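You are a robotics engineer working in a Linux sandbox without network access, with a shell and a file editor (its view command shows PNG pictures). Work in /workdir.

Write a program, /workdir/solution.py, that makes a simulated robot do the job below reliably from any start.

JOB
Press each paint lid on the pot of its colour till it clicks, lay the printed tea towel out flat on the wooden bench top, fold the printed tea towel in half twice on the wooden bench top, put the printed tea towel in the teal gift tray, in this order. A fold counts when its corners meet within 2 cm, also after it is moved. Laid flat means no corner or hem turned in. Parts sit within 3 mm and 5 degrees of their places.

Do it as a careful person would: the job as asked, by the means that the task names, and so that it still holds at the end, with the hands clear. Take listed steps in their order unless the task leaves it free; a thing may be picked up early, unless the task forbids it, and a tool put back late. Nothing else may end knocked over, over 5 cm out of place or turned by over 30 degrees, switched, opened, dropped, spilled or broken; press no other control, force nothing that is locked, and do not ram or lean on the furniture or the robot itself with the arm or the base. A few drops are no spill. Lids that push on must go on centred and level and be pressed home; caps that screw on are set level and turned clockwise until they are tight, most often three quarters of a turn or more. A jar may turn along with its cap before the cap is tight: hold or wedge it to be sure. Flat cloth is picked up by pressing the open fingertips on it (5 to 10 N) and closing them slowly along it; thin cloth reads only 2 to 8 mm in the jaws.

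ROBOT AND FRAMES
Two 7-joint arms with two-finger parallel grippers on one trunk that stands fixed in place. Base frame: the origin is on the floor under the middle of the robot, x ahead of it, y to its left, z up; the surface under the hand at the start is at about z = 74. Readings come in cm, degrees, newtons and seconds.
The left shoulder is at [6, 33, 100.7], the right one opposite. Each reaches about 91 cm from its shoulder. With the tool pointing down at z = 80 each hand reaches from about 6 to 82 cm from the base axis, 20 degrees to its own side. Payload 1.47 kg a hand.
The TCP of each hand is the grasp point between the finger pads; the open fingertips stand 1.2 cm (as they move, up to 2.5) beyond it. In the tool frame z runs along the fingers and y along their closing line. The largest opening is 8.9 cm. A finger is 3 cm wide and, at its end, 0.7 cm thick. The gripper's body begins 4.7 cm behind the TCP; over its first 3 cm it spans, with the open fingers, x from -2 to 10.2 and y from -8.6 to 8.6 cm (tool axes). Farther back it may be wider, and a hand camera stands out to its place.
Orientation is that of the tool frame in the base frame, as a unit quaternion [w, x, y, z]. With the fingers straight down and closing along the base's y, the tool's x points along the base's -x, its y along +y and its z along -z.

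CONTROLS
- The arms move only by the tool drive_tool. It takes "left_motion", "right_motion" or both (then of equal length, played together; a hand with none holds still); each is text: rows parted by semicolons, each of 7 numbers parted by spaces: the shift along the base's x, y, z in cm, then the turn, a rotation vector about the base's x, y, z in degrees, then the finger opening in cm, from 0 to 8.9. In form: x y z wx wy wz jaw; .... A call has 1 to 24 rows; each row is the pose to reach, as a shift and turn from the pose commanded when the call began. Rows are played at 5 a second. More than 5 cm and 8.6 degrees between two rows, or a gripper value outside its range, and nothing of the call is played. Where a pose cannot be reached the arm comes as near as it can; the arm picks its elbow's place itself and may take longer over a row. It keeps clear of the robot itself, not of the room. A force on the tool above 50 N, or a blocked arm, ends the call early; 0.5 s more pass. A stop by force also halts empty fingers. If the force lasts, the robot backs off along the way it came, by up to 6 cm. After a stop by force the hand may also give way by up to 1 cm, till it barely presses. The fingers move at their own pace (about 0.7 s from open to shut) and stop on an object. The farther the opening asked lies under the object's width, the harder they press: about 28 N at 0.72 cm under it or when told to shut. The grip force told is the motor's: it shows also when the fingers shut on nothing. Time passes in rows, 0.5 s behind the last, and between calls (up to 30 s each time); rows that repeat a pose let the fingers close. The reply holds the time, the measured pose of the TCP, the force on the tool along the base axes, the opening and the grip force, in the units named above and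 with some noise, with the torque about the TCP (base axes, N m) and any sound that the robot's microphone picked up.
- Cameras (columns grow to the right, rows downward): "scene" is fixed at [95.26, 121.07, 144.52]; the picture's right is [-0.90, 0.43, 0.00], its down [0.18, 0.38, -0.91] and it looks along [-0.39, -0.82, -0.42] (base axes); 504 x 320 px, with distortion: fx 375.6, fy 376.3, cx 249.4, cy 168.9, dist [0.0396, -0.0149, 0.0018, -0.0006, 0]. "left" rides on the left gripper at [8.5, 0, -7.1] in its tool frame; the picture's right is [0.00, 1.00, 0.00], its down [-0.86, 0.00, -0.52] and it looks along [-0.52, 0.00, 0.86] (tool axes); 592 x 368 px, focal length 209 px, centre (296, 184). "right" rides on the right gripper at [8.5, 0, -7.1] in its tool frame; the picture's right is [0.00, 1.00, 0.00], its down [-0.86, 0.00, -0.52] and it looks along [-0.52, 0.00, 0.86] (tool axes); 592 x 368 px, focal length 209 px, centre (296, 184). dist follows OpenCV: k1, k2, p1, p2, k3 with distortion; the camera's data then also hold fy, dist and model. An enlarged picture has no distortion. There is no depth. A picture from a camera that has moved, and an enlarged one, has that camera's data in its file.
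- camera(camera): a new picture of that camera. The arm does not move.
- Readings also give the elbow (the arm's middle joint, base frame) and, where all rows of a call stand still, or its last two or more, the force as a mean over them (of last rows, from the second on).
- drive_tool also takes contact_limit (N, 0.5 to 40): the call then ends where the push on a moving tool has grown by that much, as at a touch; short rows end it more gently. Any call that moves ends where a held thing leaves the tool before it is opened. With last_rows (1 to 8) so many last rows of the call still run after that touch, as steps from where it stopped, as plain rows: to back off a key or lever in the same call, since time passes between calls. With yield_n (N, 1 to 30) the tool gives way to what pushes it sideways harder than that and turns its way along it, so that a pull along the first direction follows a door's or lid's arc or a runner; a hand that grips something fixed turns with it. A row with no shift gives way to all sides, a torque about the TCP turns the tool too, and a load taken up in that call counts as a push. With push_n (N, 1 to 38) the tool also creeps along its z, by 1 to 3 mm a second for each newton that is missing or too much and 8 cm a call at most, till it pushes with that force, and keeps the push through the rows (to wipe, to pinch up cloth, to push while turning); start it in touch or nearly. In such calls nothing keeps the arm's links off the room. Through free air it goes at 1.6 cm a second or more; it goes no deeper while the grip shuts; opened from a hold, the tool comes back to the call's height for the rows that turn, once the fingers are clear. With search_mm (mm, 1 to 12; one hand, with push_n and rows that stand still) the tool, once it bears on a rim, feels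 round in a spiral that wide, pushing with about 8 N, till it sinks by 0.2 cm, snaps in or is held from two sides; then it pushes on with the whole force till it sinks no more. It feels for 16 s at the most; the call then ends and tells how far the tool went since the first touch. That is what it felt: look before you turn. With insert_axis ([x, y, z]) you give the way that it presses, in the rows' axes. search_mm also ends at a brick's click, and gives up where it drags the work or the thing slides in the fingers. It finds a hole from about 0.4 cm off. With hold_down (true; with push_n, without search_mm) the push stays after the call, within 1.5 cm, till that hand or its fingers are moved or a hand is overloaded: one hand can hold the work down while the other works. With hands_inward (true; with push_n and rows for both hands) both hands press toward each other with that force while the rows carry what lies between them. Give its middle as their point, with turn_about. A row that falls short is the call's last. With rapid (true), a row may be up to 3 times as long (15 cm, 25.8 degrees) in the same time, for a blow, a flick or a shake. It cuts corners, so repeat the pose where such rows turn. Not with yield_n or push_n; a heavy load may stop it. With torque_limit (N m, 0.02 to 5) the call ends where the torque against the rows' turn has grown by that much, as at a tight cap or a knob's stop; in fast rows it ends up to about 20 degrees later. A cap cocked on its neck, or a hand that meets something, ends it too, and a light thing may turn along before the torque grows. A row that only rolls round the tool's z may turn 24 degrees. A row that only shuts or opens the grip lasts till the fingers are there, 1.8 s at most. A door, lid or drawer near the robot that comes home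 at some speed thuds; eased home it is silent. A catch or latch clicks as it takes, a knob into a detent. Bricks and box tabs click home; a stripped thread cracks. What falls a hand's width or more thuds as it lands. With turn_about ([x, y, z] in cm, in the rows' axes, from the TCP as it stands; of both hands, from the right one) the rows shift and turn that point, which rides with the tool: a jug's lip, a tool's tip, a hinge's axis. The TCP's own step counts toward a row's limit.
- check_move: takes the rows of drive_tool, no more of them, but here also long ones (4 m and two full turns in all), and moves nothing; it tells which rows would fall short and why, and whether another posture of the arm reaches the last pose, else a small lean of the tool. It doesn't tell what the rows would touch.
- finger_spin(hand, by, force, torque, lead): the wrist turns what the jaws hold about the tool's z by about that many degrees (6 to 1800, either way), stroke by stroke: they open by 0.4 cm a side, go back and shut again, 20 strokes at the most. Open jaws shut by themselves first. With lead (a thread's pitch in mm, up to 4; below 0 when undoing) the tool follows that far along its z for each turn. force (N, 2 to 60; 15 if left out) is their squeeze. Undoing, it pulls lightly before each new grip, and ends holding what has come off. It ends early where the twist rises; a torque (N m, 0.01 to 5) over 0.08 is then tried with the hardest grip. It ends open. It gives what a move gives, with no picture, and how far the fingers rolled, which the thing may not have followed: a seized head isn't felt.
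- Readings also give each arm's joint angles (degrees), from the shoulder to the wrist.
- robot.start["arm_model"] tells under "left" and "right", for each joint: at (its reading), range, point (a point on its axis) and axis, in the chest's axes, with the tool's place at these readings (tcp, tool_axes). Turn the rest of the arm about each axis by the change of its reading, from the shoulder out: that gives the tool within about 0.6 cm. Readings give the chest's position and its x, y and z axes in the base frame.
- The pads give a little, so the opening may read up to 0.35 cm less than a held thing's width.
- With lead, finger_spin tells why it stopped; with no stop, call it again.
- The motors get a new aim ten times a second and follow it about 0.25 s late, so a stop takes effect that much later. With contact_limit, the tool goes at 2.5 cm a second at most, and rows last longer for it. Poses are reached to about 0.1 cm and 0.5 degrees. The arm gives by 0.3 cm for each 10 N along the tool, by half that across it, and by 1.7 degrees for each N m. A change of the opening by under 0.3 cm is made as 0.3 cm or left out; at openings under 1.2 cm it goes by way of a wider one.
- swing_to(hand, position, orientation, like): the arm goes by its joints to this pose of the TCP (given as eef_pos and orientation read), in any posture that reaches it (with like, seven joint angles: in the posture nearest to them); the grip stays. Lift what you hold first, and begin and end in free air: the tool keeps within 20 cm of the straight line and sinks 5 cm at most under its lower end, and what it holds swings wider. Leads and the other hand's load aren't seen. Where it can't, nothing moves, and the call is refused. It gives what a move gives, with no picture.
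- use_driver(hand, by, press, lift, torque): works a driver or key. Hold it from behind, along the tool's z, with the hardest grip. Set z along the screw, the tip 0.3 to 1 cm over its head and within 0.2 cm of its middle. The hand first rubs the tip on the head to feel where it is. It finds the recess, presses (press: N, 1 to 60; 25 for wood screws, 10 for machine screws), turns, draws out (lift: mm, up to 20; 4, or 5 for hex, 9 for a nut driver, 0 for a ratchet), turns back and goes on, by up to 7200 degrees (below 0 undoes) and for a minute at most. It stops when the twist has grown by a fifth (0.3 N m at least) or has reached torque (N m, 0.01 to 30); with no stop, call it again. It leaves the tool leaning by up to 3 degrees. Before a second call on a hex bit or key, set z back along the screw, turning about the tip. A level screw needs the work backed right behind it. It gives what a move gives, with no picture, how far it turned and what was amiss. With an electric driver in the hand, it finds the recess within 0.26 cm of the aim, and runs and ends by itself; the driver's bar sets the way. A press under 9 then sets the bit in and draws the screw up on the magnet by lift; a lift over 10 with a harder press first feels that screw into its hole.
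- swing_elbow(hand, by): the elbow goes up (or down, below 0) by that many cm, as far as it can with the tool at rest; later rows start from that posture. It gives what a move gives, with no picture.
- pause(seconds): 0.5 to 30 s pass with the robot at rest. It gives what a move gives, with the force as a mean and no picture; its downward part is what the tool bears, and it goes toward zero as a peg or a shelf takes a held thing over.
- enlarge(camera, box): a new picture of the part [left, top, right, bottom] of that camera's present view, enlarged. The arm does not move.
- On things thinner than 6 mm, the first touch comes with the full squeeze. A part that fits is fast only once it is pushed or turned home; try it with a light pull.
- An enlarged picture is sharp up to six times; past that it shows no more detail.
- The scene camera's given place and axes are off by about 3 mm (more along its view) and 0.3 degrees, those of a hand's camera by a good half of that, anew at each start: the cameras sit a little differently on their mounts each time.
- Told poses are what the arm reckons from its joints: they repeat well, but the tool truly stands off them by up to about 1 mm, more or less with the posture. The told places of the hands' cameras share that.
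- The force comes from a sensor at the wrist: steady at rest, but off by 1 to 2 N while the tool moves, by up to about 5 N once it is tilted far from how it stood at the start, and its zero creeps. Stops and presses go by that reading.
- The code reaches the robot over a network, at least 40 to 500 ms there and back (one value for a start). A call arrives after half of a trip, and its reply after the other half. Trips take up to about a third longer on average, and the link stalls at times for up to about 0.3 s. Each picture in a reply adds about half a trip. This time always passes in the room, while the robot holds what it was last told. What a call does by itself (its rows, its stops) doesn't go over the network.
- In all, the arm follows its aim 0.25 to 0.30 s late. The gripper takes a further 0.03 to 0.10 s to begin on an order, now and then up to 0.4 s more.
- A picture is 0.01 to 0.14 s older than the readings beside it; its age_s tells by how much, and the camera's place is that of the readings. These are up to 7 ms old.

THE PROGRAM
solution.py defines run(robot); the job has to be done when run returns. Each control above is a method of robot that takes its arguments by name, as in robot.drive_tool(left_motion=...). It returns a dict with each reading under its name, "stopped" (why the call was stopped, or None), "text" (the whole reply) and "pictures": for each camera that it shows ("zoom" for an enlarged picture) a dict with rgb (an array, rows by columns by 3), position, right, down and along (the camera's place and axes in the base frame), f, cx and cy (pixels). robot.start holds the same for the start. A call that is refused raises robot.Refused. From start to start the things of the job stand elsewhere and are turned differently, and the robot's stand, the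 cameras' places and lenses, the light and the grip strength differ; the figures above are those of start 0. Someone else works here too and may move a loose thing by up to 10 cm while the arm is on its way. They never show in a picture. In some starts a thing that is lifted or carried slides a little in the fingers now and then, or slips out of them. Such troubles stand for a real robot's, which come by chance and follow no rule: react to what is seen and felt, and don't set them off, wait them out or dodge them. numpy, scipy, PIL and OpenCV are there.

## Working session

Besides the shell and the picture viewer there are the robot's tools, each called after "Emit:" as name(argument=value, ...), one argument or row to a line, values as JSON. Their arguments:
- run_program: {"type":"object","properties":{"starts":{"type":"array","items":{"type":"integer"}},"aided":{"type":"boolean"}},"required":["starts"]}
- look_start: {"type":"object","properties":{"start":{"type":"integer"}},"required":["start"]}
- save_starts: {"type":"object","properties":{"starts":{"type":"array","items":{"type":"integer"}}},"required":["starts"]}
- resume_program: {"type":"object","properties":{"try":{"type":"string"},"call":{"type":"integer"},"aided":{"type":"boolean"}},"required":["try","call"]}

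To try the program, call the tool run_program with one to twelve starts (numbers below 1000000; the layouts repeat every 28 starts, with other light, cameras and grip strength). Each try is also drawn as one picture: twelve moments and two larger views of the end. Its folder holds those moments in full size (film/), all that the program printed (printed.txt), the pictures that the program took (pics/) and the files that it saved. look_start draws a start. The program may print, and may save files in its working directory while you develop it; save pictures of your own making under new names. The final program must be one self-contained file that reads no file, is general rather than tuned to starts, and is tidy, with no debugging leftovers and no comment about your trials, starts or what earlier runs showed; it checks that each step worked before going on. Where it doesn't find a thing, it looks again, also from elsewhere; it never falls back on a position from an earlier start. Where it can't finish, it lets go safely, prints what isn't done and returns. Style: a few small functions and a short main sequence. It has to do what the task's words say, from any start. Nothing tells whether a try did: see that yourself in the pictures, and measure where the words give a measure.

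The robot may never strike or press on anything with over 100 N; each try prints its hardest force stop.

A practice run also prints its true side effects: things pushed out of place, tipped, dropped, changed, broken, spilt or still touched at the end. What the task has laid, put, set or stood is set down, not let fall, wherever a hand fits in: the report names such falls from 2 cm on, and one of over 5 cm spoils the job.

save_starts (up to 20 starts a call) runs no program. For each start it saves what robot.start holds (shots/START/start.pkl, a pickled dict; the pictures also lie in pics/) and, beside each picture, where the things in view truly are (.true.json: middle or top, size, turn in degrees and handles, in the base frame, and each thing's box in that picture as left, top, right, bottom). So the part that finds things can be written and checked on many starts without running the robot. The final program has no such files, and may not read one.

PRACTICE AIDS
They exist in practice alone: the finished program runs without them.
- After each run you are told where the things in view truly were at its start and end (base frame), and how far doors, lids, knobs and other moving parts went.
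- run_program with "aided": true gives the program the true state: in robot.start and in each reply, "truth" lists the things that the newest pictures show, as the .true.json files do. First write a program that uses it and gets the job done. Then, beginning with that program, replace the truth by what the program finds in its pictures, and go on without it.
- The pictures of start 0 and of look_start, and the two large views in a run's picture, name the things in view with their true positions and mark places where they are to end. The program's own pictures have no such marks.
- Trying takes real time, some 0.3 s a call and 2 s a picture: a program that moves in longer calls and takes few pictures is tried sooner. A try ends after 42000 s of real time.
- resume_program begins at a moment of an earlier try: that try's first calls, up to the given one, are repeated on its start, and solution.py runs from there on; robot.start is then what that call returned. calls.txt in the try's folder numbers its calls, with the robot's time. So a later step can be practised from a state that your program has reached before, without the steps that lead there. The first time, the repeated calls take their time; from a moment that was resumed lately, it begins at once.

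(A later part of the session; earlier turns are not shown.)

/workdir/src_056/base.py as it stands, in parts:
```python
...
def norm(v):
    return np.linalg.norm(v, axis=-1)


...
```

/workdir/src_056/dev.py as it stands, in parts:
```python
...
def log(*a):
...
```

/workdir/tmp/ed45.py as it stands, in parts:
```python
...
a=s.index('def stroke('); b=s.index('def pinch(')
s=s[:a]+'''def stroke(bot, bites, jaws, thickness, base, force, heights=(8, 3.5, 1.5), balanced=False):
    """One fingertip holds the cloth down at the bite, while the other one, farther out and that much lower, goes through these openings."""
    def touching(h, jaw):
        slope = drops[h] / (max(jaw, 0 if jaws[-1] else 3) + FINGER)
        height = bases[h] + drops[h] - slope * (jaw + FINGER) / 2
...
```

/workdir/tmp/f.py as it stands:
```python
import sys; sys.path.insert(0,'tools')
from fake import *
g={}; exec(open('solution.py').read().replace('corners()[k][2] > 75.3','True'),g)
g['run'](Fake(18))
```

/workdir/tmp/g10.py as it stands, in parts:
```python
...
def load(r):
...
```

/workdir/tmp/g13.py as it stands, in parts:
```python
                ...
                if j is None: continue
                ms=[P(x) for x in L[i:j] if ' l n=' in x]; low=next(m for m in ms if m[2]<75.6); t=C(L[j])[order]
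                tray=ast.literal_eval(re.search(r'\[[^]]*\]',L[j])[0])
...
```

```bash
cd /workdir; sed -i 's/low=next(m for m in ms if m\[2\]<75.6)/low=next((m for m in ms if m[2]<76.2),ms[0])/' tmp/g13.py; python tmp/g13.py 056 053 2>&1 | tail -36; n=$(grep -n "^HUNG" runs/056_start662/log.txt | head -1 | cut -d: -f1); sed -n "$((n-7)),$((n+6))p" runs/056_start662/log.txt | cut -c1-250
```

```text
056 645 hang [16.1 16.  15.3 13. ] dx [-1.1 -0.9  1.2  2.1] landed [14.2 14.3 13.8 12. ] z [0.5 0.6 1.4 1.9] lean [ 0.2 -0.2]
056 648 hang [14.9 15.3 13.2 15. ] dx [-1.2  0.4  1.6  1.5] landed [13.8 14.5 13.1 14.9] z [0.5 1.1 1.2 1.3] lean [0.  0.2]
056 650 hang [15.7 15.6 15.5 13.8] dx [0.4 1.8 2.3 2.4] landed [14.7 15.1 15.  13.6] z [0.5 0.9 1.6 1.8] lean [ 0.1 -0.2]
056 651 hang [15.4 16.  15.5 12.6] dx [0.2 0.1 1.  2.2] landed [13.8 14.5 14.3 11.9] z [0.5 0.6 0.7 1.9] lean [0.3 0. ]
056 653 hang [16.2 14.3 14.8 13. ] dx [-0.5 -0.4  0.2  1.9] landed [14.5 13.2 14.  12.2] z [0.5 0.7 0.8 1.7] lean [ 0.6 -0.1]
056 657 hang [15.9 15.9 14.5 13.9] dx [-2.5 -0.4 -0.8  1.9] landed [14.4 14.8 14.2 13.9] z [0.9 1.1 1.2 2.3] lean [0.2 0.3]
056 659 hang [15.8 14.9 15.1 12.7] dx [-1.7  0.5  0.   2.1] landed [14.9 14.3 14.7 12.7] z [0.5 0.9 0.5 0.9] lean [ 0.2 -0. ]
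056 659 hang [14.1 14.4 13.7 12. ] dx [-1.   0.7  2.2  1.3] landed [14.7 14.  13.4 12.1] z [0.5 1.  2.4 1.4] lean [ 0.2 -0.2]
056 662 hang [16.1 15.1 14.7 13.3] dx [0.5 1.  1.6 1.4] landed [15.1 14.6 14.5 13.3] z [1.2 1.3 1.4 1.4] lean [-0.2  0. ]
056 663 hang [16.4 16.1 14.2 12.6] dx [-0.7 -0.5  0.3  1.7] landed [14.  13.8 12.2 10.9] z [0.9 1.2 0.9 2.1] lean [0.7 0.1]
056 663 hang [16.3 16.8 14.9 13.8] dx [-0.2 -0.5  0.1  2.8] landed [14.6 15.3 13.3 13.5] z [0.9 1.  0.8 1.4] lean [ 0.6 -0.1]
056 669 hang [14.2 14.5 14.7 12.9] dx [0.5 1.8 2.  1.6] landed [13.4 14.1 14.6 12.8] z [0.5 0.8 0.8 0.5] lean [0.1 0.1]
056 669 hang [17.4 17.3 17.2 14.6] dx [0.3 0.4 1.3 1.6] landed [16.4 16.4 16.4 14. ] z [0.6 0.8 1.5 1.8] lean [0.2 0.4]
mean hang [15.73 15.56 14.87 13.33] landed [14.5  14.53 14.13 12.91] dx [-0.55  0.3   0.99  1.88] hang-landed [1.23 1.02 0.75 0.42] [0.67 0.56 0.6  0.48] in tray [8.33 8.36 7.95 6.74]
053 616 hang [15.8 12.9 13.3 12.5] dx [ 0.6 -0.5  1.   2. ] landed [11.2 10.9 11.1 11.7] z [0.8 0.5 0.6 0.9] lean [-0.1  0.4]
053 618 hang [13.5 13.6 13.2 11.5] dx [-0.7 -0.7  0.6  1.2] landed [11.  12.5 12.6 11.3] z [0.5 0.5 1.4 2.2] lean [-0.1  0.1]
053 619 hang [15.2 15.4 14.  12.6] dx [ 0.3  0.2 -0.4  1.8] landed [10.3 10.4  9.7 11.8] z [0.8 0.8 0.8 0.5] lean [ 0.2 -0.2]
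053 619 hang [13.3 13.1 13.6 12.5] dx [1.5 1.4 0.8 2.3] landed [12.  12.1 13.4 12.5] z [1.3 1.2 0.5 2.6] lean [ 0.1 -0.1]
053 622 hang [17.2 15.7 15.1 11.8] dx [1.2 1.4 2.  1.9] landed [ 9.9 10.1 11.8 11.4] z [0.8 0.5 0.5 1.7] lean [0.2 0.3]
053 622 hang [13.3 13.2 13.  11.9] dx [0.4 0.6 0.4 0.4] landed [10.9 12.2 12.9 12.1] z [0.5 0.6 0.5 0.5] lean [ 0.2 -0.1]
053 622 hang [12.4 12.7 12.9 11.5] dx [0.5 1.  0.3 1.2] landed [ 9.7 11.2 12.  11.1] z [0.7 0.7 0.5 0.9] lean [-0.2  0.5]
053 625 hang [14.9 14.8 14.7 12.7] dx [-0.6 -0.   0.5  0.9] landed [ 8.9 10.7 11.8 11.6] z [0.5 0.5 0.5 0.6] lean [0.5 0.2]
053 625 hang [12.8 13.1 12.8 10.6] dx [-0.9 -0.5 -0.2 -0.1] landed [10.2 11.3 11.4 10. ] z [1.  0.6 1.3 1.7] lean [ 0.2 -0.1]
053 626 hang [13.1 12.4 11.7 11.3] dx [0.4 0.5 1.2 2.8] landed [11.2 10.8 11.5 11.5] z [0.5 0.5 0.8 1.7] lean [ 0.2 -0.2]
053 627 hang [11.5 11.9 12.7 10.9] dx [-0.8  0.2  1.   2.5] landed [ 9.  10.  12.5 11.2] z [0.5 0.6 0.5 0.8] lean [-0.1 -0.2]
053 631 hang [14.  13.3 14.7 11.9] dx [2.3 1.9 1.7 1.6] landed [10.  10.3 12.  11.7] z [1.4 1.2 0.8 1.2] lean [ 0.2 -0.1]
053 631 hang [15.  14.6 11.8 11.8] dx [-0.   1.2  0.3  1.4] landed [10.6 11.6 10.7 11.8] z [0.5 0.5 0.8 1.1] lean [0.  0.2]
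053 632 hang [13.4 13.  13.3 11.7] dx [-0.1  0.7  1.2  2.1] landed [11.3 11.7 12.6 11.7] z [1.1 0.9 1.2 2. ] lean [-0.2 -0.1]
053 632 hang [12.7 12.2 12.2 11.6] dx [-1.  -1.   0.9  1.7] landed [ 9.  11.6 11.8 11.6] z [0.6 0.5 1.  1.6] lean [ 0.1 -0.2]
053 639 hang [16.  15.3 14.  12.6] dx [-0.4  1.5  1.   1.4] landed [ 9.6 10.1 10.4 10.5] z [0.5 1.1 0.6 2.4] lean [0. 0.]
mean hang [14.01 13.58 13.32 11.85] landed [10.3  11.09 11.76 11.47] dx [0.16 0.48 0.75 1.56] hang-landed [3.72 2.49 1.56 0.38] [1.7  1.59 1.34 0.57] in tray [6.83 7.63 8.3  8.  ]
PRESS
#365 [1978] t=608.7  l n=8 [61.33, -10.49, 74.34, 192.88, 1.94, -5.9] F[-3.6, 3.4, 13.6] w0.72 j7=27 | r n=8 [43.24, -14.31, 74.39, 193.0, 2.25, -6.55] F[3.0, 1.7, 11.6] w0.65 j7=53 |   
AFTER [13.2, -12.24] [11.7, -7.17]
SHUT 0.72 0.65 TW (66.0 -23.4 0.7) (65.6 -22.9 1.0) (65.9 -23.9 0.9) (65.6 -23.8 0.7) xy 1.0 xyz 1.0 open 0.22 top 3.4
#366 [1996] t=610.4  l n=5 [60.83, -10.42, 79.51, 192.86, 0.76, -0.61] F[-2.2, -0.4, -0.1] w0.48 j7=33 | r n=5 [42.41, -14.92, 79.9, 192.63, -0.43, -0.28] F[2.3, 0.3, -0.8] w0.53 j7=39 |   
HELD True 0.48 0.53 [60.83, -10.42, 79.51] [42.41, -14.92, 79.9] TW (64.8 -22.3 0.7) (64.3 -21.7 0.9) (64.6 -22.8 1.0) (64.4 -22.7 0.7) xy 1.1 xyz 1.1 open 0.2 top 8.6
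#367 [2036] t=614.2  l n=15 [62.12, 21.04, 96.06, 266.03, 0.26, 0.4] F[0.2, -1.4, 0.0] w0.48 j7=73 | r n=15 [60.53, 2.28, 95.92, 266.03, -0.01, -0.16] F[-0.5, 1.8, -0.7] w0.48 j7=-33 |   
HUNG 0.48 0.48 [0.2, -1.4, 0.0] [-0.5, 1.8, -0.7] TW (62.6 22.0 6.0) (63.5 22.5 8.8) (63.7 22.4 7.4) (63.1 21.4 7.0) xy 1.2 xyz 3.0 open 0.06 top 24.7
#368 [2073] t=617.6  l n=14 [45.25, 22.12, 79.53, 265.79, -0.08, 0.08] F[0.2, -1.3, -0.1] w0.48 j7=63 | r n=14 [43.97, 3.36, 79.53, 265.79, 0.16, -0.01] F[0.1, 1.2, -0.3] w0.48 j7=-7 |   
#369 [2098] t=619.6  l n=6 [40.93, 22.46, 75.11, 266.19, -0.16, 0.01] F[0.0, -0.6, 1.6] w0.48 j7=60 | r n=6 [39.49, 3.88, 75.54, 266.03, -0.24, 0.09] F[-1.2, 1.0, 7.8] w0.53 j7=0 |   
#370 [2114] t=621.2  l n=5 [39.65, 22.55, 78.27, 266.19, 0.15, -0.33] F[-0.1, 0.3, 0.2] w2.48 j7=63 | r n=5 [38.32, 3.72, 78.32, 266.03, -0.16, 0.01] F[-0.1, -0.2, -0.3] w2.44 j7=0 |   
#371 [2116] t=622.4  l n=3 [40.99, 22.5, 83.98, 265.54, -0.16, 0.01] F[0.3, 0.2, 0.1] w2.48 j7=65 | r n=3 [39.61, 3.74, 84.0, 266.03, -0.16, 0.01] F[-0.6, -0.3, -0.4] w2.44 j7=-4 |   
#372 [2117] t=623.6  r n=3 [39.55, -4.22, 89.97, 266.03, 0.09, 0.24] F[-0.4, 0.0, -0.1] w2.44 j7=-11 |   
#373 [2120] t=628.6  l n=22 [46.28, 13.12, 99.95, 90.16, 0.08, -0.08] F[0.3, 0.3, 0.2] w8.83 j7=-70 | r n=22 [51.9, -31.87, 98.08, 179.66, -0.11, 0.23] F[-0.2, -0.2, -0.3] w8.83 j7=28 |   
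```

```bash
cd /workdir; cat > tmp/m2.py <<'E'
import sys,re,glob,ast; sys.path.insert(0,'tmp'); from g10 import *
gap=lambda a:np.linalg.norm(a[:,None]-a[None],axis=-1).max()
o=load('053'); c=np.array([1.23,1.02,.75,.42])
# grip height at HUNG 18, final grip x from the log
rows=[]
for B,H,T,cur in o:
    d='runs/053_start'+cur['name'][-3:]; L=open(d+'/log.txt').read().split('\n')
    for i,l in enumerate(L):
        if l.startswith('HUNG') and np.allclose(np.sort(C(l),0),np.sort(cur['H'],0)):
            j=next(k for k in range(i,len(L)) if L[k].startswith('LANDED'))
            g=np.array(ast.literal_eval(re.search(r'l n=\d+ (\[[^]]*\])',L[j-1])[1]))
            rows.append((18-cur['H'][:,2],cur['T'][:,0]-g[0],T[:,0],gap(B)))
for dl in (0,.5,1,1.5,2,3,5):
    G=[];F=[]
    for hang,landed,hem,gb in rows:
        taut=np.maximum(hang-c,landed); f=np.minimum(landed,taut-dl); F.append(f-f.mean()); G.append((gap(np.c_[hem,f]),np.ptp(f),gb))
    G=np.array(G); print(dl,'median gap %.2f  <=2: %d <=2.5: %d <=3: %d of %d; sel range median %.2f'%(np.median(G[:,0]),(G[:,0]<=2).sum(),(G[:,0]<=2.5).sum(),(G[:,0]<=3).sum(),len(G),np.median(G[:,1])),np.mean(F,0),np.std(F,0))
print('hem range 053',np.sort([np.ptp(r[2]) for r in rows]).round(1))
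o=load('056'); print('hem range 056',np.sort([np.ptp(x[2][:,0]) for x in o]).round(1),'sel',np.sort([np.ptp(x[2][:,1]) for x in o]).round(1))
print('056 without L4',np.sort([gap(x[2][:3]) for x in o]).round(1))
E
python tmp/m2.py
```

```text
0 median gap 2.83  <=2: 3 <=2.5: 6 <=3: 9 of 17; sel range median 1.90 [-1.02 -0.16  0.75  0.42] [0.86 0.58 0.86 0.64]
0.5 median gap 2.77  <=2: 3 <=2.5: 6 <=3: 10 of 17; sel range median 1.82 [-0.85 -0.1   0.71  0.24] [0.87 0.55 0.84 0.69]
1 median gap 2.69  <=2: 4 <=2.5: 6 <=3: 11 of 17; sel range median 1.42 [-0.64 -0.07  0.66  0.05] [0.86 0.5  0.81 0.65]
1.5 median gap 2.51  <=2: 4 <=2.5: 7 <=3: 11 of 17; sel range median 1.30 [-0.49 -0.05  0.64 -0.11] [0.83 0.48 0.8  0.6 ]
2 median gap 2.69  <=2: 4 <=2.5: 7 <=3: 11 of 17; sel range median 1.30 [-0.37 -0.    0.63 -0.25] [0.81 0.49 0.8  0.56]
3 median gap 2.67  <=2: 4 <=2.5: 7 <=3: 11 of 17; sel range median 1.30 [-0.13  0.07  0.54 -0.48] [0.82 0.49 0.74 0.54]
5 median gap 2.67  <=2: 3 <=2.5: 7 <=3: 11 of 17; sel range median 1.90 [ 0.2   0.13  0.37 -0.69] [0.74 0.54 0.67 0.66]
hem range 053 [1.1 1.2 1.3 1.4 1.7 1.9 1.9 2.3 2.4 2.4 2.4 2.5 2.8 3.  3.3 3.6 4.5]
hem range 056 [0.7 0.8 1.  1.3 1.4 1.8 1.8 2.  2.7 2.8 2.9 3.  3.2] sel [0.9 1.5 1.8 1.8 1.9 2.  2.2 2.3 2.3 2.4 2.6 2.6 3.1]
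056 without L4 [0.7 0.7 0.9 0.9 1.  1.1 1.3 1.3 1.3 2.1 2.2 3.3 3.3]
```

```bash
cd /workdir; for f in e20 e22 e23 e24 e26 e28; do echo "== $f: $(grep -E '^def ' src/$f.py | sed 's/def //; s/(.*//' | tr '\n' ' ')"; done; for d in runs/04[3-9]_* runs/05[0-2]_*; do case $d in *047*) continue;; esac; echo "$d $(grep -E '^def ' $d/solution.py | tail -7 | sed 's/def //; s/(.*//' | tr '\n' ' ')"; done; grep -n -i -B1 -A22 "def inch\|def smooth\|def stretch_top\|def draw_out" src_041/*.py | head -70
```

```text
== e20: fake_look paint log run run 
== e22: edge_at page ramp run 
== e23: layers note hover draw_out straddle run 
== e24: layers note hover drag draw_out REPAIR run 
== e26: layers state take_apex lay run 
== e28: layers state note lift_spine land drag scan run 
runs/043_start552 pack_towel tray_view smooth_in_tray finish edge_at page run 
runs/044_start552 tray_view smooth_in_tray finish edge_at page ramp run 
runs/045_start552 finish layers note hover draw_out straddle run 
runs/046_start552 layers note hover drag draw_out REPAIR run 
runs/048_start552 tray_view finish layers state lift_spine land run 
runs/049_start552 tray_view finish layers state take_apex lay run 
runs/050_start552 finish layers state lift_spine land scan run 
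runs/051_start552 state note lift_spine land drag scan run 
runs/052_start552 corner_below pile_heights corner_gap let_go pack_towel finish run 
src_041/cloth.py-558-
src_041/cloth.py:559:def smooth(bot, bench, scene):
src_041/cloth.py-560-    ends = scene.ends(scene.axis(X), 1)
src_041/cloth.py-561-    along = way_of(ends)
src_041/cloth.py-562-    out = right_of(along)
src_041/cloth.py-563-    sweep(bot, ends[1] + 3.5 * along - 5 * out, ends[0] - 5 * along - 2.6 * out, ends[0] + 0.3 * along - 2.6 * out, TOP, V["sweep"])
src_041/cloth.py-564-    scene = bench.close_view(ends[0] - 3 * along - 9.5 * out, 270)
src_041/cloth.py-565-    log("JUDGE", TW())
src_041/cloth.py-566-    peer(bot, "right", scene.corner(along, out), unit(along + out))
src_041/cloth.py-567-    return scene
src_041/cloth.py-568-
src_041/cloth.py-569-
src_041/cloth.py-570-def put_in_tray(bot, bench, scene):
src_041/cloth.py-571-    """Lifts the folded towel by its last fold and draws it into the tray over the far wall."""
src_041/cloth.py-572-    hold, across = take_edge(bot, bench, scene, V["spine"]), bench.tray_way
src_041/cloth.py-573-    start, angle, far = hold.ends.mean(0), heading(way_of(hold.ends)), right_of(across)
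src_041/cloth.py-574-    way = (0, 0, 11), (0, 0.05, 17), (0.1, 0.3, 21), (0.5, 0.7, 22), (1, 1, 22)
src_041/cloth.py-575-    carry(bot, *(hold.poses(start + (bench.tray + 11.5 * far - start) * gone, toward(angle + (90 - angle) * turned), -1, z) for gone, turned, z in way), step=3.5)
src_041/cloth.py-576-    bot.look("scene"); log("HUNG", TW())
src_041/cloth.py-577-    descent = (11.5, 17.5), (6, 16), (1.5, 12.5), (-2.3, 8), (-5.3, 5.5)
src_041/cloth.py-578-    carry(bot, *(hold.poses(bench.tray + far * ahead - across, across, -1, z) for ahead, z in descent), step=2)
src_041/cloth.py-579-    lay_edge(bot, hold, bench.tray - 9.6 * far - across, across, -1, 1.1, LEAVE)
src_041/cloth.py-580-
src_041/cloth.py-581-
--
src_041/cloth.py-612-
src_041/cloth.py:613:def smooth_in_tray(bot, bench):
src_041/cloth.py-614-    """Strokes the slack that the lift has left in the top layer out along the hems, one fingertip holding down behind the other."""
src_041/cloth.py-615-    carry(bot, over("right", bot.pose("right")[:2] - 8 * Y, 16, bot.pose("right")[3]))
src_041/cloth.py-616-    scene = tray_view(bot, bench)
src_041/cloth.py-617-    ends = scene.ends(scene.axis(bench.tray_way), -1)
src_041/cloth.py-618-    along, out = way_of(ends), right_of(way_of(ends))
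src_041/cloth.py-619-    for pin in (1.5, 7.5):
src_041/cloth.py-620-        bite = Bite(ends[0] - 3 * along + pin * out, out, heading(along))
src_041/cloth.py-621-        if bench.has_room(bite, 8.5):
src_041/cloth.py-622-            stroke(bot, {"left": bite}, np.arange(3.5, 8.6, 0.5), 0, 0.9, V["inch"], (6, 3, 1.5), True)
src_041/cloth.py-623-            bot.play({"left": [[0, 0, rise, 0, 0, 0, OPEN] for rise in (1, 4)]})
src_041/cloth.py-624-            bot.look("left"); log("INCHED", TW())
src_041/cloth.py-625-    scene = tray_view(bot, bench)
src_041/cloth.py-626-    peer(bot, "left", scene.corner(along, out), unit(along + out))
src_041/cloth.py-627-
src_041/cloth.py-628-
src_041/cloth.py-629-def finish(bot, bench, scene):
src_041/cloth.py-630-    put_in_tray(bot, bench, smooth(bot, bench, fold_across(bot, bench, scene)))
src_041/cloth.py-631-    smooth_in_tray(bot, bench)
```

```bash
cd /workdir; cat tools/im.py | head -30; for s in 645 651 653 659 662 669; do grep -n -A4 "^INTRAY" runs/056_start$s/log.txt | grep -m1 "PIC" | awk -v s=$s '{print s, $1,$3,$4}'; done
```

```text
# im.py cols scale RUN_startS:callnum,callnum[@l,t,r,b] ... -> tmp/a.png
import sys,glob; sys.path.insert(0,'/workdir/tools')
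from common import *
ims=[];lab=[]
for a in sys.argv[3:]:
    a,*box=a.split('@'); d,ns=a.split(':')
    for n in ns.split(','):
        f=glob.glob(f'/workdir/runs/{d}/pics/{int(n):03d}_*.png')[0]
        im=cv2.imread(f)
        if box:
            l,t,r,b=map(int,box[0].split(',')); im=im[t:b,l:r]
        ims.append(im); lab.append(d[4:]+':'+n)
h=max(i.shape[0] for i in ims); w=max(i.shape[1] for i in ims)
ims=[cv2.resize(i,(w,h)) for i in ims]
mont(ims,int(sys.argv[1]),'/workdir/tmp/a.png',lab,float(sys.argv[2]))
645 989-#698 PIC 104
651 618-#450 PIC 58
653 779-#548 PIC 74
659 506-#365 PIC 48
662 517-#376 PIC 53
669 801-#596 PIC 84
```

```bash
cd /workdir; cat src/e24.py | head -77; grep -h -E "^(DRAG|NOTE|REPAIR|[A-Z]{3,} )" runs/046_start552/log.txt runs/045_start552/log.txt runs/051_start552/log.txt | cut -c1-200 | head -40; grep -h -B0 -E "^(INCHED|INTRAY)" runs/041_start*/log.txt | sed 's/.*TW/TW/' | cut -c1-120 | head -24
```

```text
ORDER = [3, 0, 1, 2]


def layers():
    return np.array(TRUTH["printed tea towel"]["own_corners"])[ORDER]


def note(bot, hand, tag):
    bot.look(hand, (166, 100, 426, 262))
    c = layers()
    r = (c - (*c[:3, :2].mean(0), 74)) * (1, -1, 1)
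    log("STATE %-8s" % tag, " ".join("(%4.1f %4.1f %4.1f)" % tuple(p) for p in r), "xy %.1f" % norm((c[:, None] - c)[..., :2]).max(), "at", c[:3, :2].mean(0), bot.width(hand))


def hover(bot, hand, yaw=180):
    carry(bot, over(hand, layers().mean(0)[:2] + 4 * toward(yaw), 8, yaw), jaw=OPEN)


def drag(bot, hand, pin, inward, yaw, jaws, base, force):
    def at(jaw):
        slope = step / (jaw + FINGER)
        return advance(pose(pin + inward * jaw / 2, TOP + base + step / 2, yaw, inward * np.degrees(slope)), TIP - tip_length(jaw))
    step = LAYER
    carry(bot, *({hand: raised(at(jaws[0]), z)} for z in (6, 3, 1.5)), jaw=jaws[0])
    unloaded, now = bot.wrench(hand), at(jaws[0])
    carry(bot, {hand: now}, step=0.4)
    for jaw, ahead in zip(jaws, jaws[1:]):
        for _ in range(5):
            press, excess = finger_loads(bot, hand, unloaded, inward * (jaw + FINGER))
            log("LOAD", jaw, vec(press, excess, step, base))
            if press - abs(excess) > 0.5 * force:
                break
            tilt = 0.07 * np.clip(excess / press, -1, 1) if press > 3 else 0
            step += tilt
            base += np.clip((press - force) / 20, -force / 25, 0.6) - tilt / 2
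            bot.play({hand: [[*motion(now, at(jaw)), jaw]]})
            now = at(jaw)
        bot.play({hand: [[*motion(now, at(ahead)), ahead]]})
        now = at(ahead)
        log("AFTER", vec(*finger_loads(bot, hand, unloaded, inward * (ahead + FINGER))))


def draw_out(bot, hand, out, side, yaw):
    c = layers()[:, :2]
    outline, top = (c[:3] @ out).max(), c[3] @ out
    log("DEFICIT", outline - top)
    if outline - top < 0.9:
        return
    xy = out * (outline - 0.55) + side * ((c @ side).min() - 1.5)
    gap = outline - top + 0.9
    drag(bot, hand, xy, -out, yaw, np.linspace(gap, 1.25, max(2, int((gap - 1.25) / 0.45) + 1)), 0.45, 10)
    note(bot, hand, "drawn")
    bot.play({hand: [[0, 0, rise, 0, 0, 0, 1.25] for rise in (0.7, 2, 5)]})


def REPAIR(bot, bench, scene):
    along = scene.axis(X)
    out = right_of(along)
    hover(bot, "right")
    note(bot, "right", "folded")
    draw_out(bot, "right", out, along, heading(along) + 180)
    hover(bot, "right")
    note(bot, "right", "y")
    draw_out(bot, "right", along, out, heading(along) + 90)
    hover(bot, "right")
    note(bot, "right", "x")
    return scene


def run(robot):
    try:
        bot = resumed(robot, "042_start552")
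        bench = Bench(bot)
        finish(bot, bench, bench.close_view(vec(46, -8)))
    except Exception:
        log(_tb.format_exc())
TRAYSEEN [34.79, 30.47] [29.74, 21.84] 88.6 [34.6, 30.4, 74.4] -91.0
TRAYSEEN [34.27, 30.38] [30.03, 22.81] 88.77 [34.6, 30.4, 74.4] -91.0
FOLDED [25.74, 37.62] 907.56 TW (58.9 -25.2 0.2) (57.6 8.8 1.6) (58.0 9.1 0.8) (58.7 -25.1 0.1) xy 34.3 xyz 34.3 open 0.52 top 1.7
ENDS 2 0 [58.29, 9.39] [34.01, 10.33] TW (58.9 -25.2 0.2) (57.6 8.8 1.6) (58.0 9.1 0.8) (58.7 -25.1 0.1) xy 34.3 xyz 34.3 open 0.52 top 1.7
LOAD [0.4, 0.75, 0.26, 0.05] [-0.1, 0.89, 0.26, 0.05]
LOAD [6.1, 1.62, 0.26, -0.33] [4.2, 2.29, 0.26, -0.33]
LOAD [9.3, 3.41, 0.26, -0.5] [8.8, 0.68, 0.26, -0.6]
SHUT [56.89, 6.29, 74.26] TW (58.3 -25.2 0.2) (57.9 6.5 2.8) (58.2 6.4 0.1) (58.2 -25.1 0.1) xy 31.7 xyz 31.8 open 0.48 top 2.8
BEHIND 0.0
HELD True 0.32 0.6 [56.27, 0.99, 79.89] [36.31, 1.37, 79.91] TW (58.3 -25.2 0.2) (57.3 0.9 8.5) (57.6 1.0 5.8) (58.2 -25.1 0.1) xy 26.2 xyz 27.4 open 0.4 top 8.5
TAILS [60.01, -12.19] [35.33, -14.18] 0.47 TW (59.9 -12.2 0.2) (57.8 -3.4 9.6) (58.1 -3.3 6.9) (59.8 -12.1 0.1) xy 9.1 xyz 13.0 open 0.29 top 9.6
DOWN [59.12, -9.5, 74.92] [39.25, -11.16, 74.97] TW (59.5 -12.6 0.3) (60.1 -9.5 3.6) (60.4 -9.3 0.9) (59.3 -12.6 0.2) xy 3.5 xyz 4.7 open 0.26 top 3.6
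LOOSE TW (59.7 -13.0 0.2) (60.4 -13.0 0.9) (60.2 -10.0 2.1) (59.6 -12.9 0.1) xy 3.0 xyz 3.6 open 0.27 top 2.7
LOAD [2.7, -2.31, -0.14, 0.58] [2.2, -0.54, -0.14, 0.58]
TRAYSEEN [34.32, 30.32] [30.01, 22.79] 88.49 [34.6, 30.4, 74.4] -91.0
FOLDED [26.31, 18.66] 468.32 TW (59.7 -12.8 0.2) (60.4 -13.0 0.7) (60.7 -11.5 1.7) (59.6 -12.7 0.1) xy 1.6 xyz 2.3 open 0.27 top 2.7
JUDGE TW (59.7 -12.8 0.2) (60.4 -13.0 0.7) (60.7 -11.5 1.7) (59.6 -12.7 0.1) xy 1.6 xyz 2.3 open 0.27 top 2.7
PEER TW (59.7 -12.8 0.2) (60.4 -13.0 0.7) (60.7 -11.5 1.7) (59.6 -12.7 0.1) xy 1.6 xyz 2.3 open 0.27 top 2.7
STATE folded   (-0.3 -0.1  0.1) (-0.2 -0.0  0.2) ( 0.5  0.2  0.7) ( 0.8 -1.3  1.7) xy 1.6 at [59.9, -12.83] 8.83
DEFICIT 1.46
LOAD 2.36 [1.3, 1.0, 0.13, 0.45]
LOAD 2.36 [6.0, 2.01, 0.13, 0.05]
LOAD 2.36 [9.8, -1.7, 0.15, -0.16]
AFTER [9.0, -0.42]
LOAD 1.81 [9.0, -0.42, 0.15, -0.16]
AFTER [9.2, 1.1]
STATE drawn    (-0.3 -0.1  0.0) (-0.2 -0.0  0.1) ( 0.6  0.1  0.2) ( 0.8 -1.1  1.7) xy 1.5 at [60.03, -12.6] 1.2
STATE y        (-0.3 -0.1  0.1) (-0.2 -0.0  0.2) ( 0.5  0.2  0.6) ( 0.6 -1.0  2.0) xy 1.3 at [59.9, -13.13] 8.88
DEFICIT -0.21
STATE x        (-0.3 -0.1  0.1) (-0.2 -0.0  0.2) ( 0.5  0.2  0.6) ( 0.6 -1.0  2.0) xy 1.3 at [59.9, -13.13] 8.88
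ENDS 4 0 [36.01, -15.21] [60.85, -12.75] TW (59.7 -13.1 0.2) (60.4 -13.3 0.6) (60.5 -12.1 2.0) (59.6 -13.0 0.1) xy 1.3 xyz 2.3 open 0.27 top 2.7
LOAD [0.0, 0.5, 0.54, 0.05] [2.5, 0.0, 0.0, 0.05]
LOAD [2.9, 3.15, 0.54, -0.27] [5.8, 0.0, 0.0, -0.23]
LOAD [5.8, 3.24, 0.54, -0.52] [6.2, 0.0, 0.0, -0.34]
SHUT [59.46, -11.52, 74.18] TW (60.1 -12.0 1.3) (60.1 -12.4 1.0) (59.7 -11.5 3.5) (59.7 -11.6 0.1) xy 1.0 xyz 3.4 open 0.23 top 4.1
HELD True 0.36 0.6 [38.22, -8.63, 80.08] [59.03, -8.15, 79.91] TW (59.6 -8.7 7.1) (59.7 -9.0 6.8) (59.2 -8.1 9.3) (59.2 -8.2 5.8) xy 1.0 xyz 3.5 open 0.21 top 9.9
HUNG 0.36 0.48 TW (42.6 18.3 23.2) (42.4 18.3 22.9) (43.1 18.5 25.7) (43.2 18.7 21.9) xy 0.9 xyz 3.8 open 0.11 top 26.1
DOWN [29.75, 39.94, 75.12] [27.02, 19.26, 75.13] TW (26.4 18.8 2.3) (26.2 18.7 2.0) (26.9 19.0 4.7) (27.0 19.1 1.0) xy 0.9 xyz 3.7 open 0.22 top 5.2
LOOSE TW (25.7 19.1 3.0) (25.2 18.8 3.1) (26.9 20.7 7.4) (27.1 19.6 1.2) xy 2.5 xyz 6.3 open 0.24 top 7.4
INTRAY TW (25.5 19.2 2.2) (24.8 18.8 2.2) (24.3 20.0 4.2) (26.9 19.8 0.7) xy 2.6 xyz 4.4 open 0.25 top 4.7
TW (42.9 36.1 0.5) (44.5 41.0 0.5) (51.7 11.1 1.1) (48.3 8.1 0.3) xy 33.1 xyz 33.1 open 0.37 top 5.6
--
TW (44.3 35.8 0.5) (46.3 40.5 0.5) (51.7 11.1 1.1) (48.3 8.1 0.3) xy 32.5 xyz 32.5 open 0.37 top 5.6
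--
TW (40.5 37.7 0.5) (43.5 39.3 0.7) (45.9 38.6 1.4) (41.1 37.2 0.7) xy 5.5 xyz 5.5 open 0.3 top 3.0
--
TW (40.7 37.7 0.5) (45.4 38.4 0.9) (46.3 38.5 1.2) (41.2 37.1 0.7) xy 5.7 xyz 5.7 open 0.3 top 2.9
--
TW (52.6 46.9 0.5) (54.2 49.8 1.8) (54.3 50.5 0.5) (53.1 46.3 0.8) xy 4.4 xyz 4.4 open 0.28 top 4.5
--
TW (52.9 46.8 0.5) (54.8 49.5 1.4) (54.6 50.5 1.2) (53.5 46.2 0.8) xy 4.4 xyz 4.5 open 0.28 top 4.5
--
TW (55.8 36.4 0.5) (53.9 36.9 0.7) (54.8 35.8 0.8) (56.2 35.3 0.8) xy 2.8 xyz 2.8 open 0.27 top 3.4
--
TW (56.2 36.2 0.5) (54.6 36.6 0.7) (55.2 35.6 0.8) (56.4 35.1 0.8) xy 2.3 xyz 2.3 open 0.26 top 3.4
--
TW (53.4 38.4 0.5) (52.4 40.4 0.5) (53.3 39.3 1.0) (54.0 37.2 0.6) xy 3.6 xyz 3.6 open 0.28 top 2.6
--
TW (55.2 37.9 0.6) (55.2 39.9 0.7) (55.2 38.7 0.8) (55.3 36.7 0.6) xy 3.2 xyz 3.2 open 0.27 top 2.5
--
TW (49.0 34.3 0.7) (49.8 33.5 0.6) (49.5 36.2 0.5) (49.0 34.4 0.5) xy 2.7 xyz 2.7 open 0.27 top 2.5
--
TW (49.4 34.1 0.7) (50.3 33.1 0.5) (49.8 36.3 0.5) (49.4 34.2 0.5) xy 3.2 xyz 3.2 open 0.27 top 2.5
--
```

```bash
cd /workdir; python tools/im.py 3 0.95 056_start645:104@96,20,496,300 056_start651:58@96,20,496,300 056_start653:74@96,20,496,300 056_start659:48@96,20,496,300 056_start662:53@96,20,496,300 056_start669:84@96,20,496,300
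```

```text
Traceback (most recent call last):
  File "/workdir/tools/im.py", line 8, in <module>
    f=glob.glob(f'/workdir/runs/{d}/pics/{int(n):03d}_*.png')[0]
      ~~~~~~~~~~~~~~~~~~~~~~~~~~~~~~~~~~~~~~~~~~~~~~~~~~~~~~~^^^
IndexError: list index out of range
```

View /workdir/tmp/a.png

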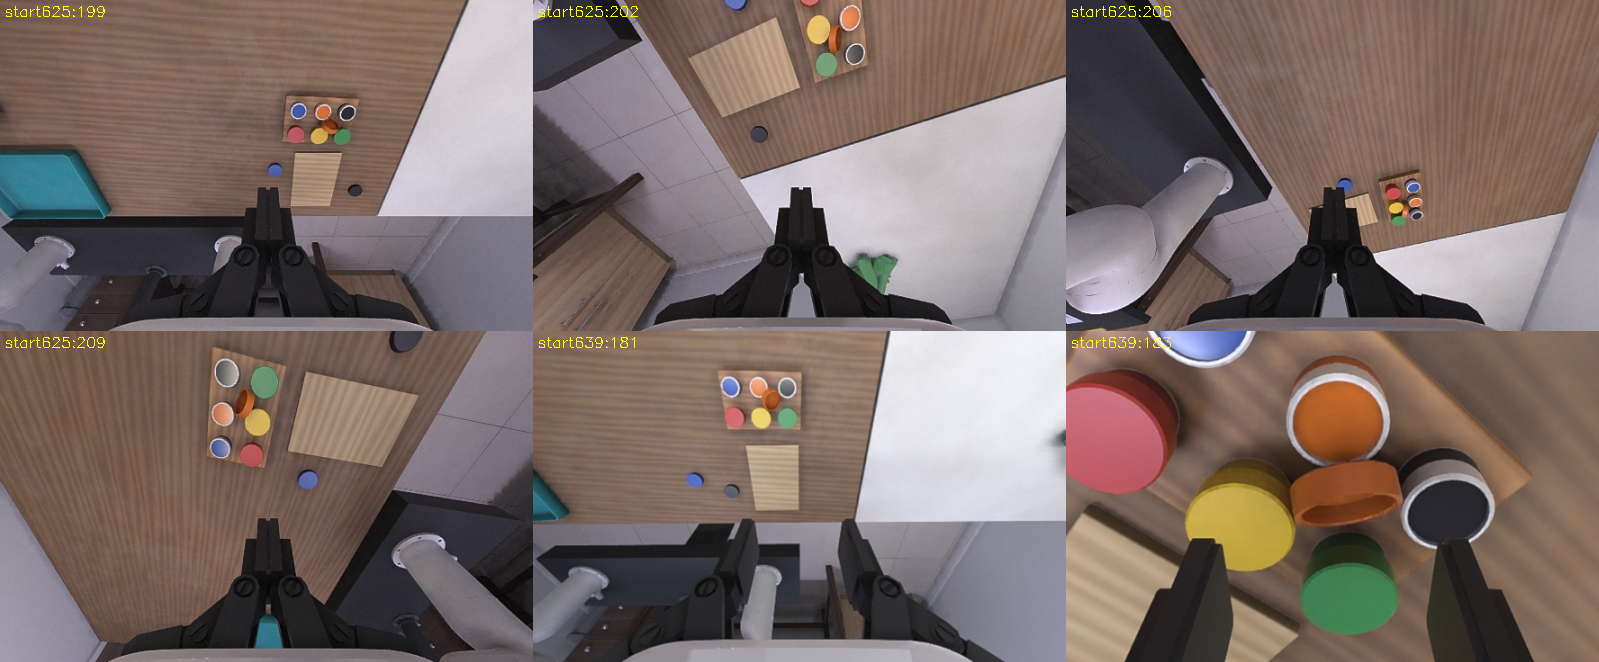

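```bash
cd /workdir; ls; ls src tools; wc -l src/*.py; cat src/main.py; cat tools/mk.sh
```

```text
pics
runs
shots
solution.py
src
src_012
src_013
src_019
src_021
src_022
src_025
src_027
src_028
src_029
src_030
src_034
src_037
src_038
src_039
src_040
src_041
src_042
src_045
src_047
src_053
src_056
start0
tmp
tools
src:
base.py
cloth.py
clothsee.py
dev.py
devcloth.py
dry.py
e1.py
e10.py
e11.py
e12.py
e13.py
e14.py
e15.py
e16.py
e17.py
e18.py
e19.py
e2.py
e20.py
e21.py
e22.py
e23.py
e24.py
e25.py
e26.py
e27.py
e28.py
e29.py
e3.py
e30.py
e31.py
e32.py
e4.py
e5.py
e6.py
e7.py
e8.py
e9.py
geom.py
lids.py
lidsee.py
main.py

tools:
c1.py
common.py
cs.py
err.py
f1.py
f2.py
f3.py
fake.py
fs.py
g1.py
g3.py
ik.py
im.py
lg.sh
lidsum.py
mk.sh
mont.py
mv.py
ov2.py
peer.py
pk.py
pl.py
pv.py
seq.py
seq.sh
stage.py
summ.py
tl.py
zm.py
zz.py
   218 src/base.py
   691 src/cloth.py
   130 src/clothsee.py
    73 src/dev.py
    44 src/devcloth.py
    99 src/dry.py
    17 src/e1.py
    57 src/e10.py
   115 src/e11.py
   114 src/e12.py
   119 src/e13.py
   152 src/e14.py
   121 src/e15.py
    10 src/e16.py
    19 src/e17.py
    35 src/e18.py
     9 src/e19.py
    18 src/e2.py
   114 src/e20.py
    12 src/e21.py
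    48 src/e22.py
    66 src/e23.py
    77 src/e24.py
    65 src/e25.py
    62 src/e26.py
    95 src/e27.py
   129 src/e28.py
     9 src/e29.py
   132 src/e3.py
    26 src/e30.py
    23 src/e31.py
    45 src/e32.py
   167 src/e4.py
   107 src/e5.py
    22 src/e6.py
    26 src/e7.py
   289 src/e8.py
    96 src/e9.py
    66 src/geom.py
   227 src/lids.py
    92 src/lidsee.py
    13 src/main.py
  4049 total


def run(robot):
    bot, open_pots, gap = Bot(robot), set(COLOURS), None
    try:
        bench = Bench(bot)
        open_pots = shut_pots(bot, bench)
        if not open_pots:
            gap = pack_towel(bot, bench)
        let_go(bot, bench)
    except (Setback, robot.Refused) as trouble:
        print("Stopped:", trouble)
    report(open_pots, gap)
#!/bin/sh
cd /workdir/src && cat base.py geom.py dev.py lidsee.py lids.py clothsee.py devcloth.py cloth.py $1.py > ../solution.py
```

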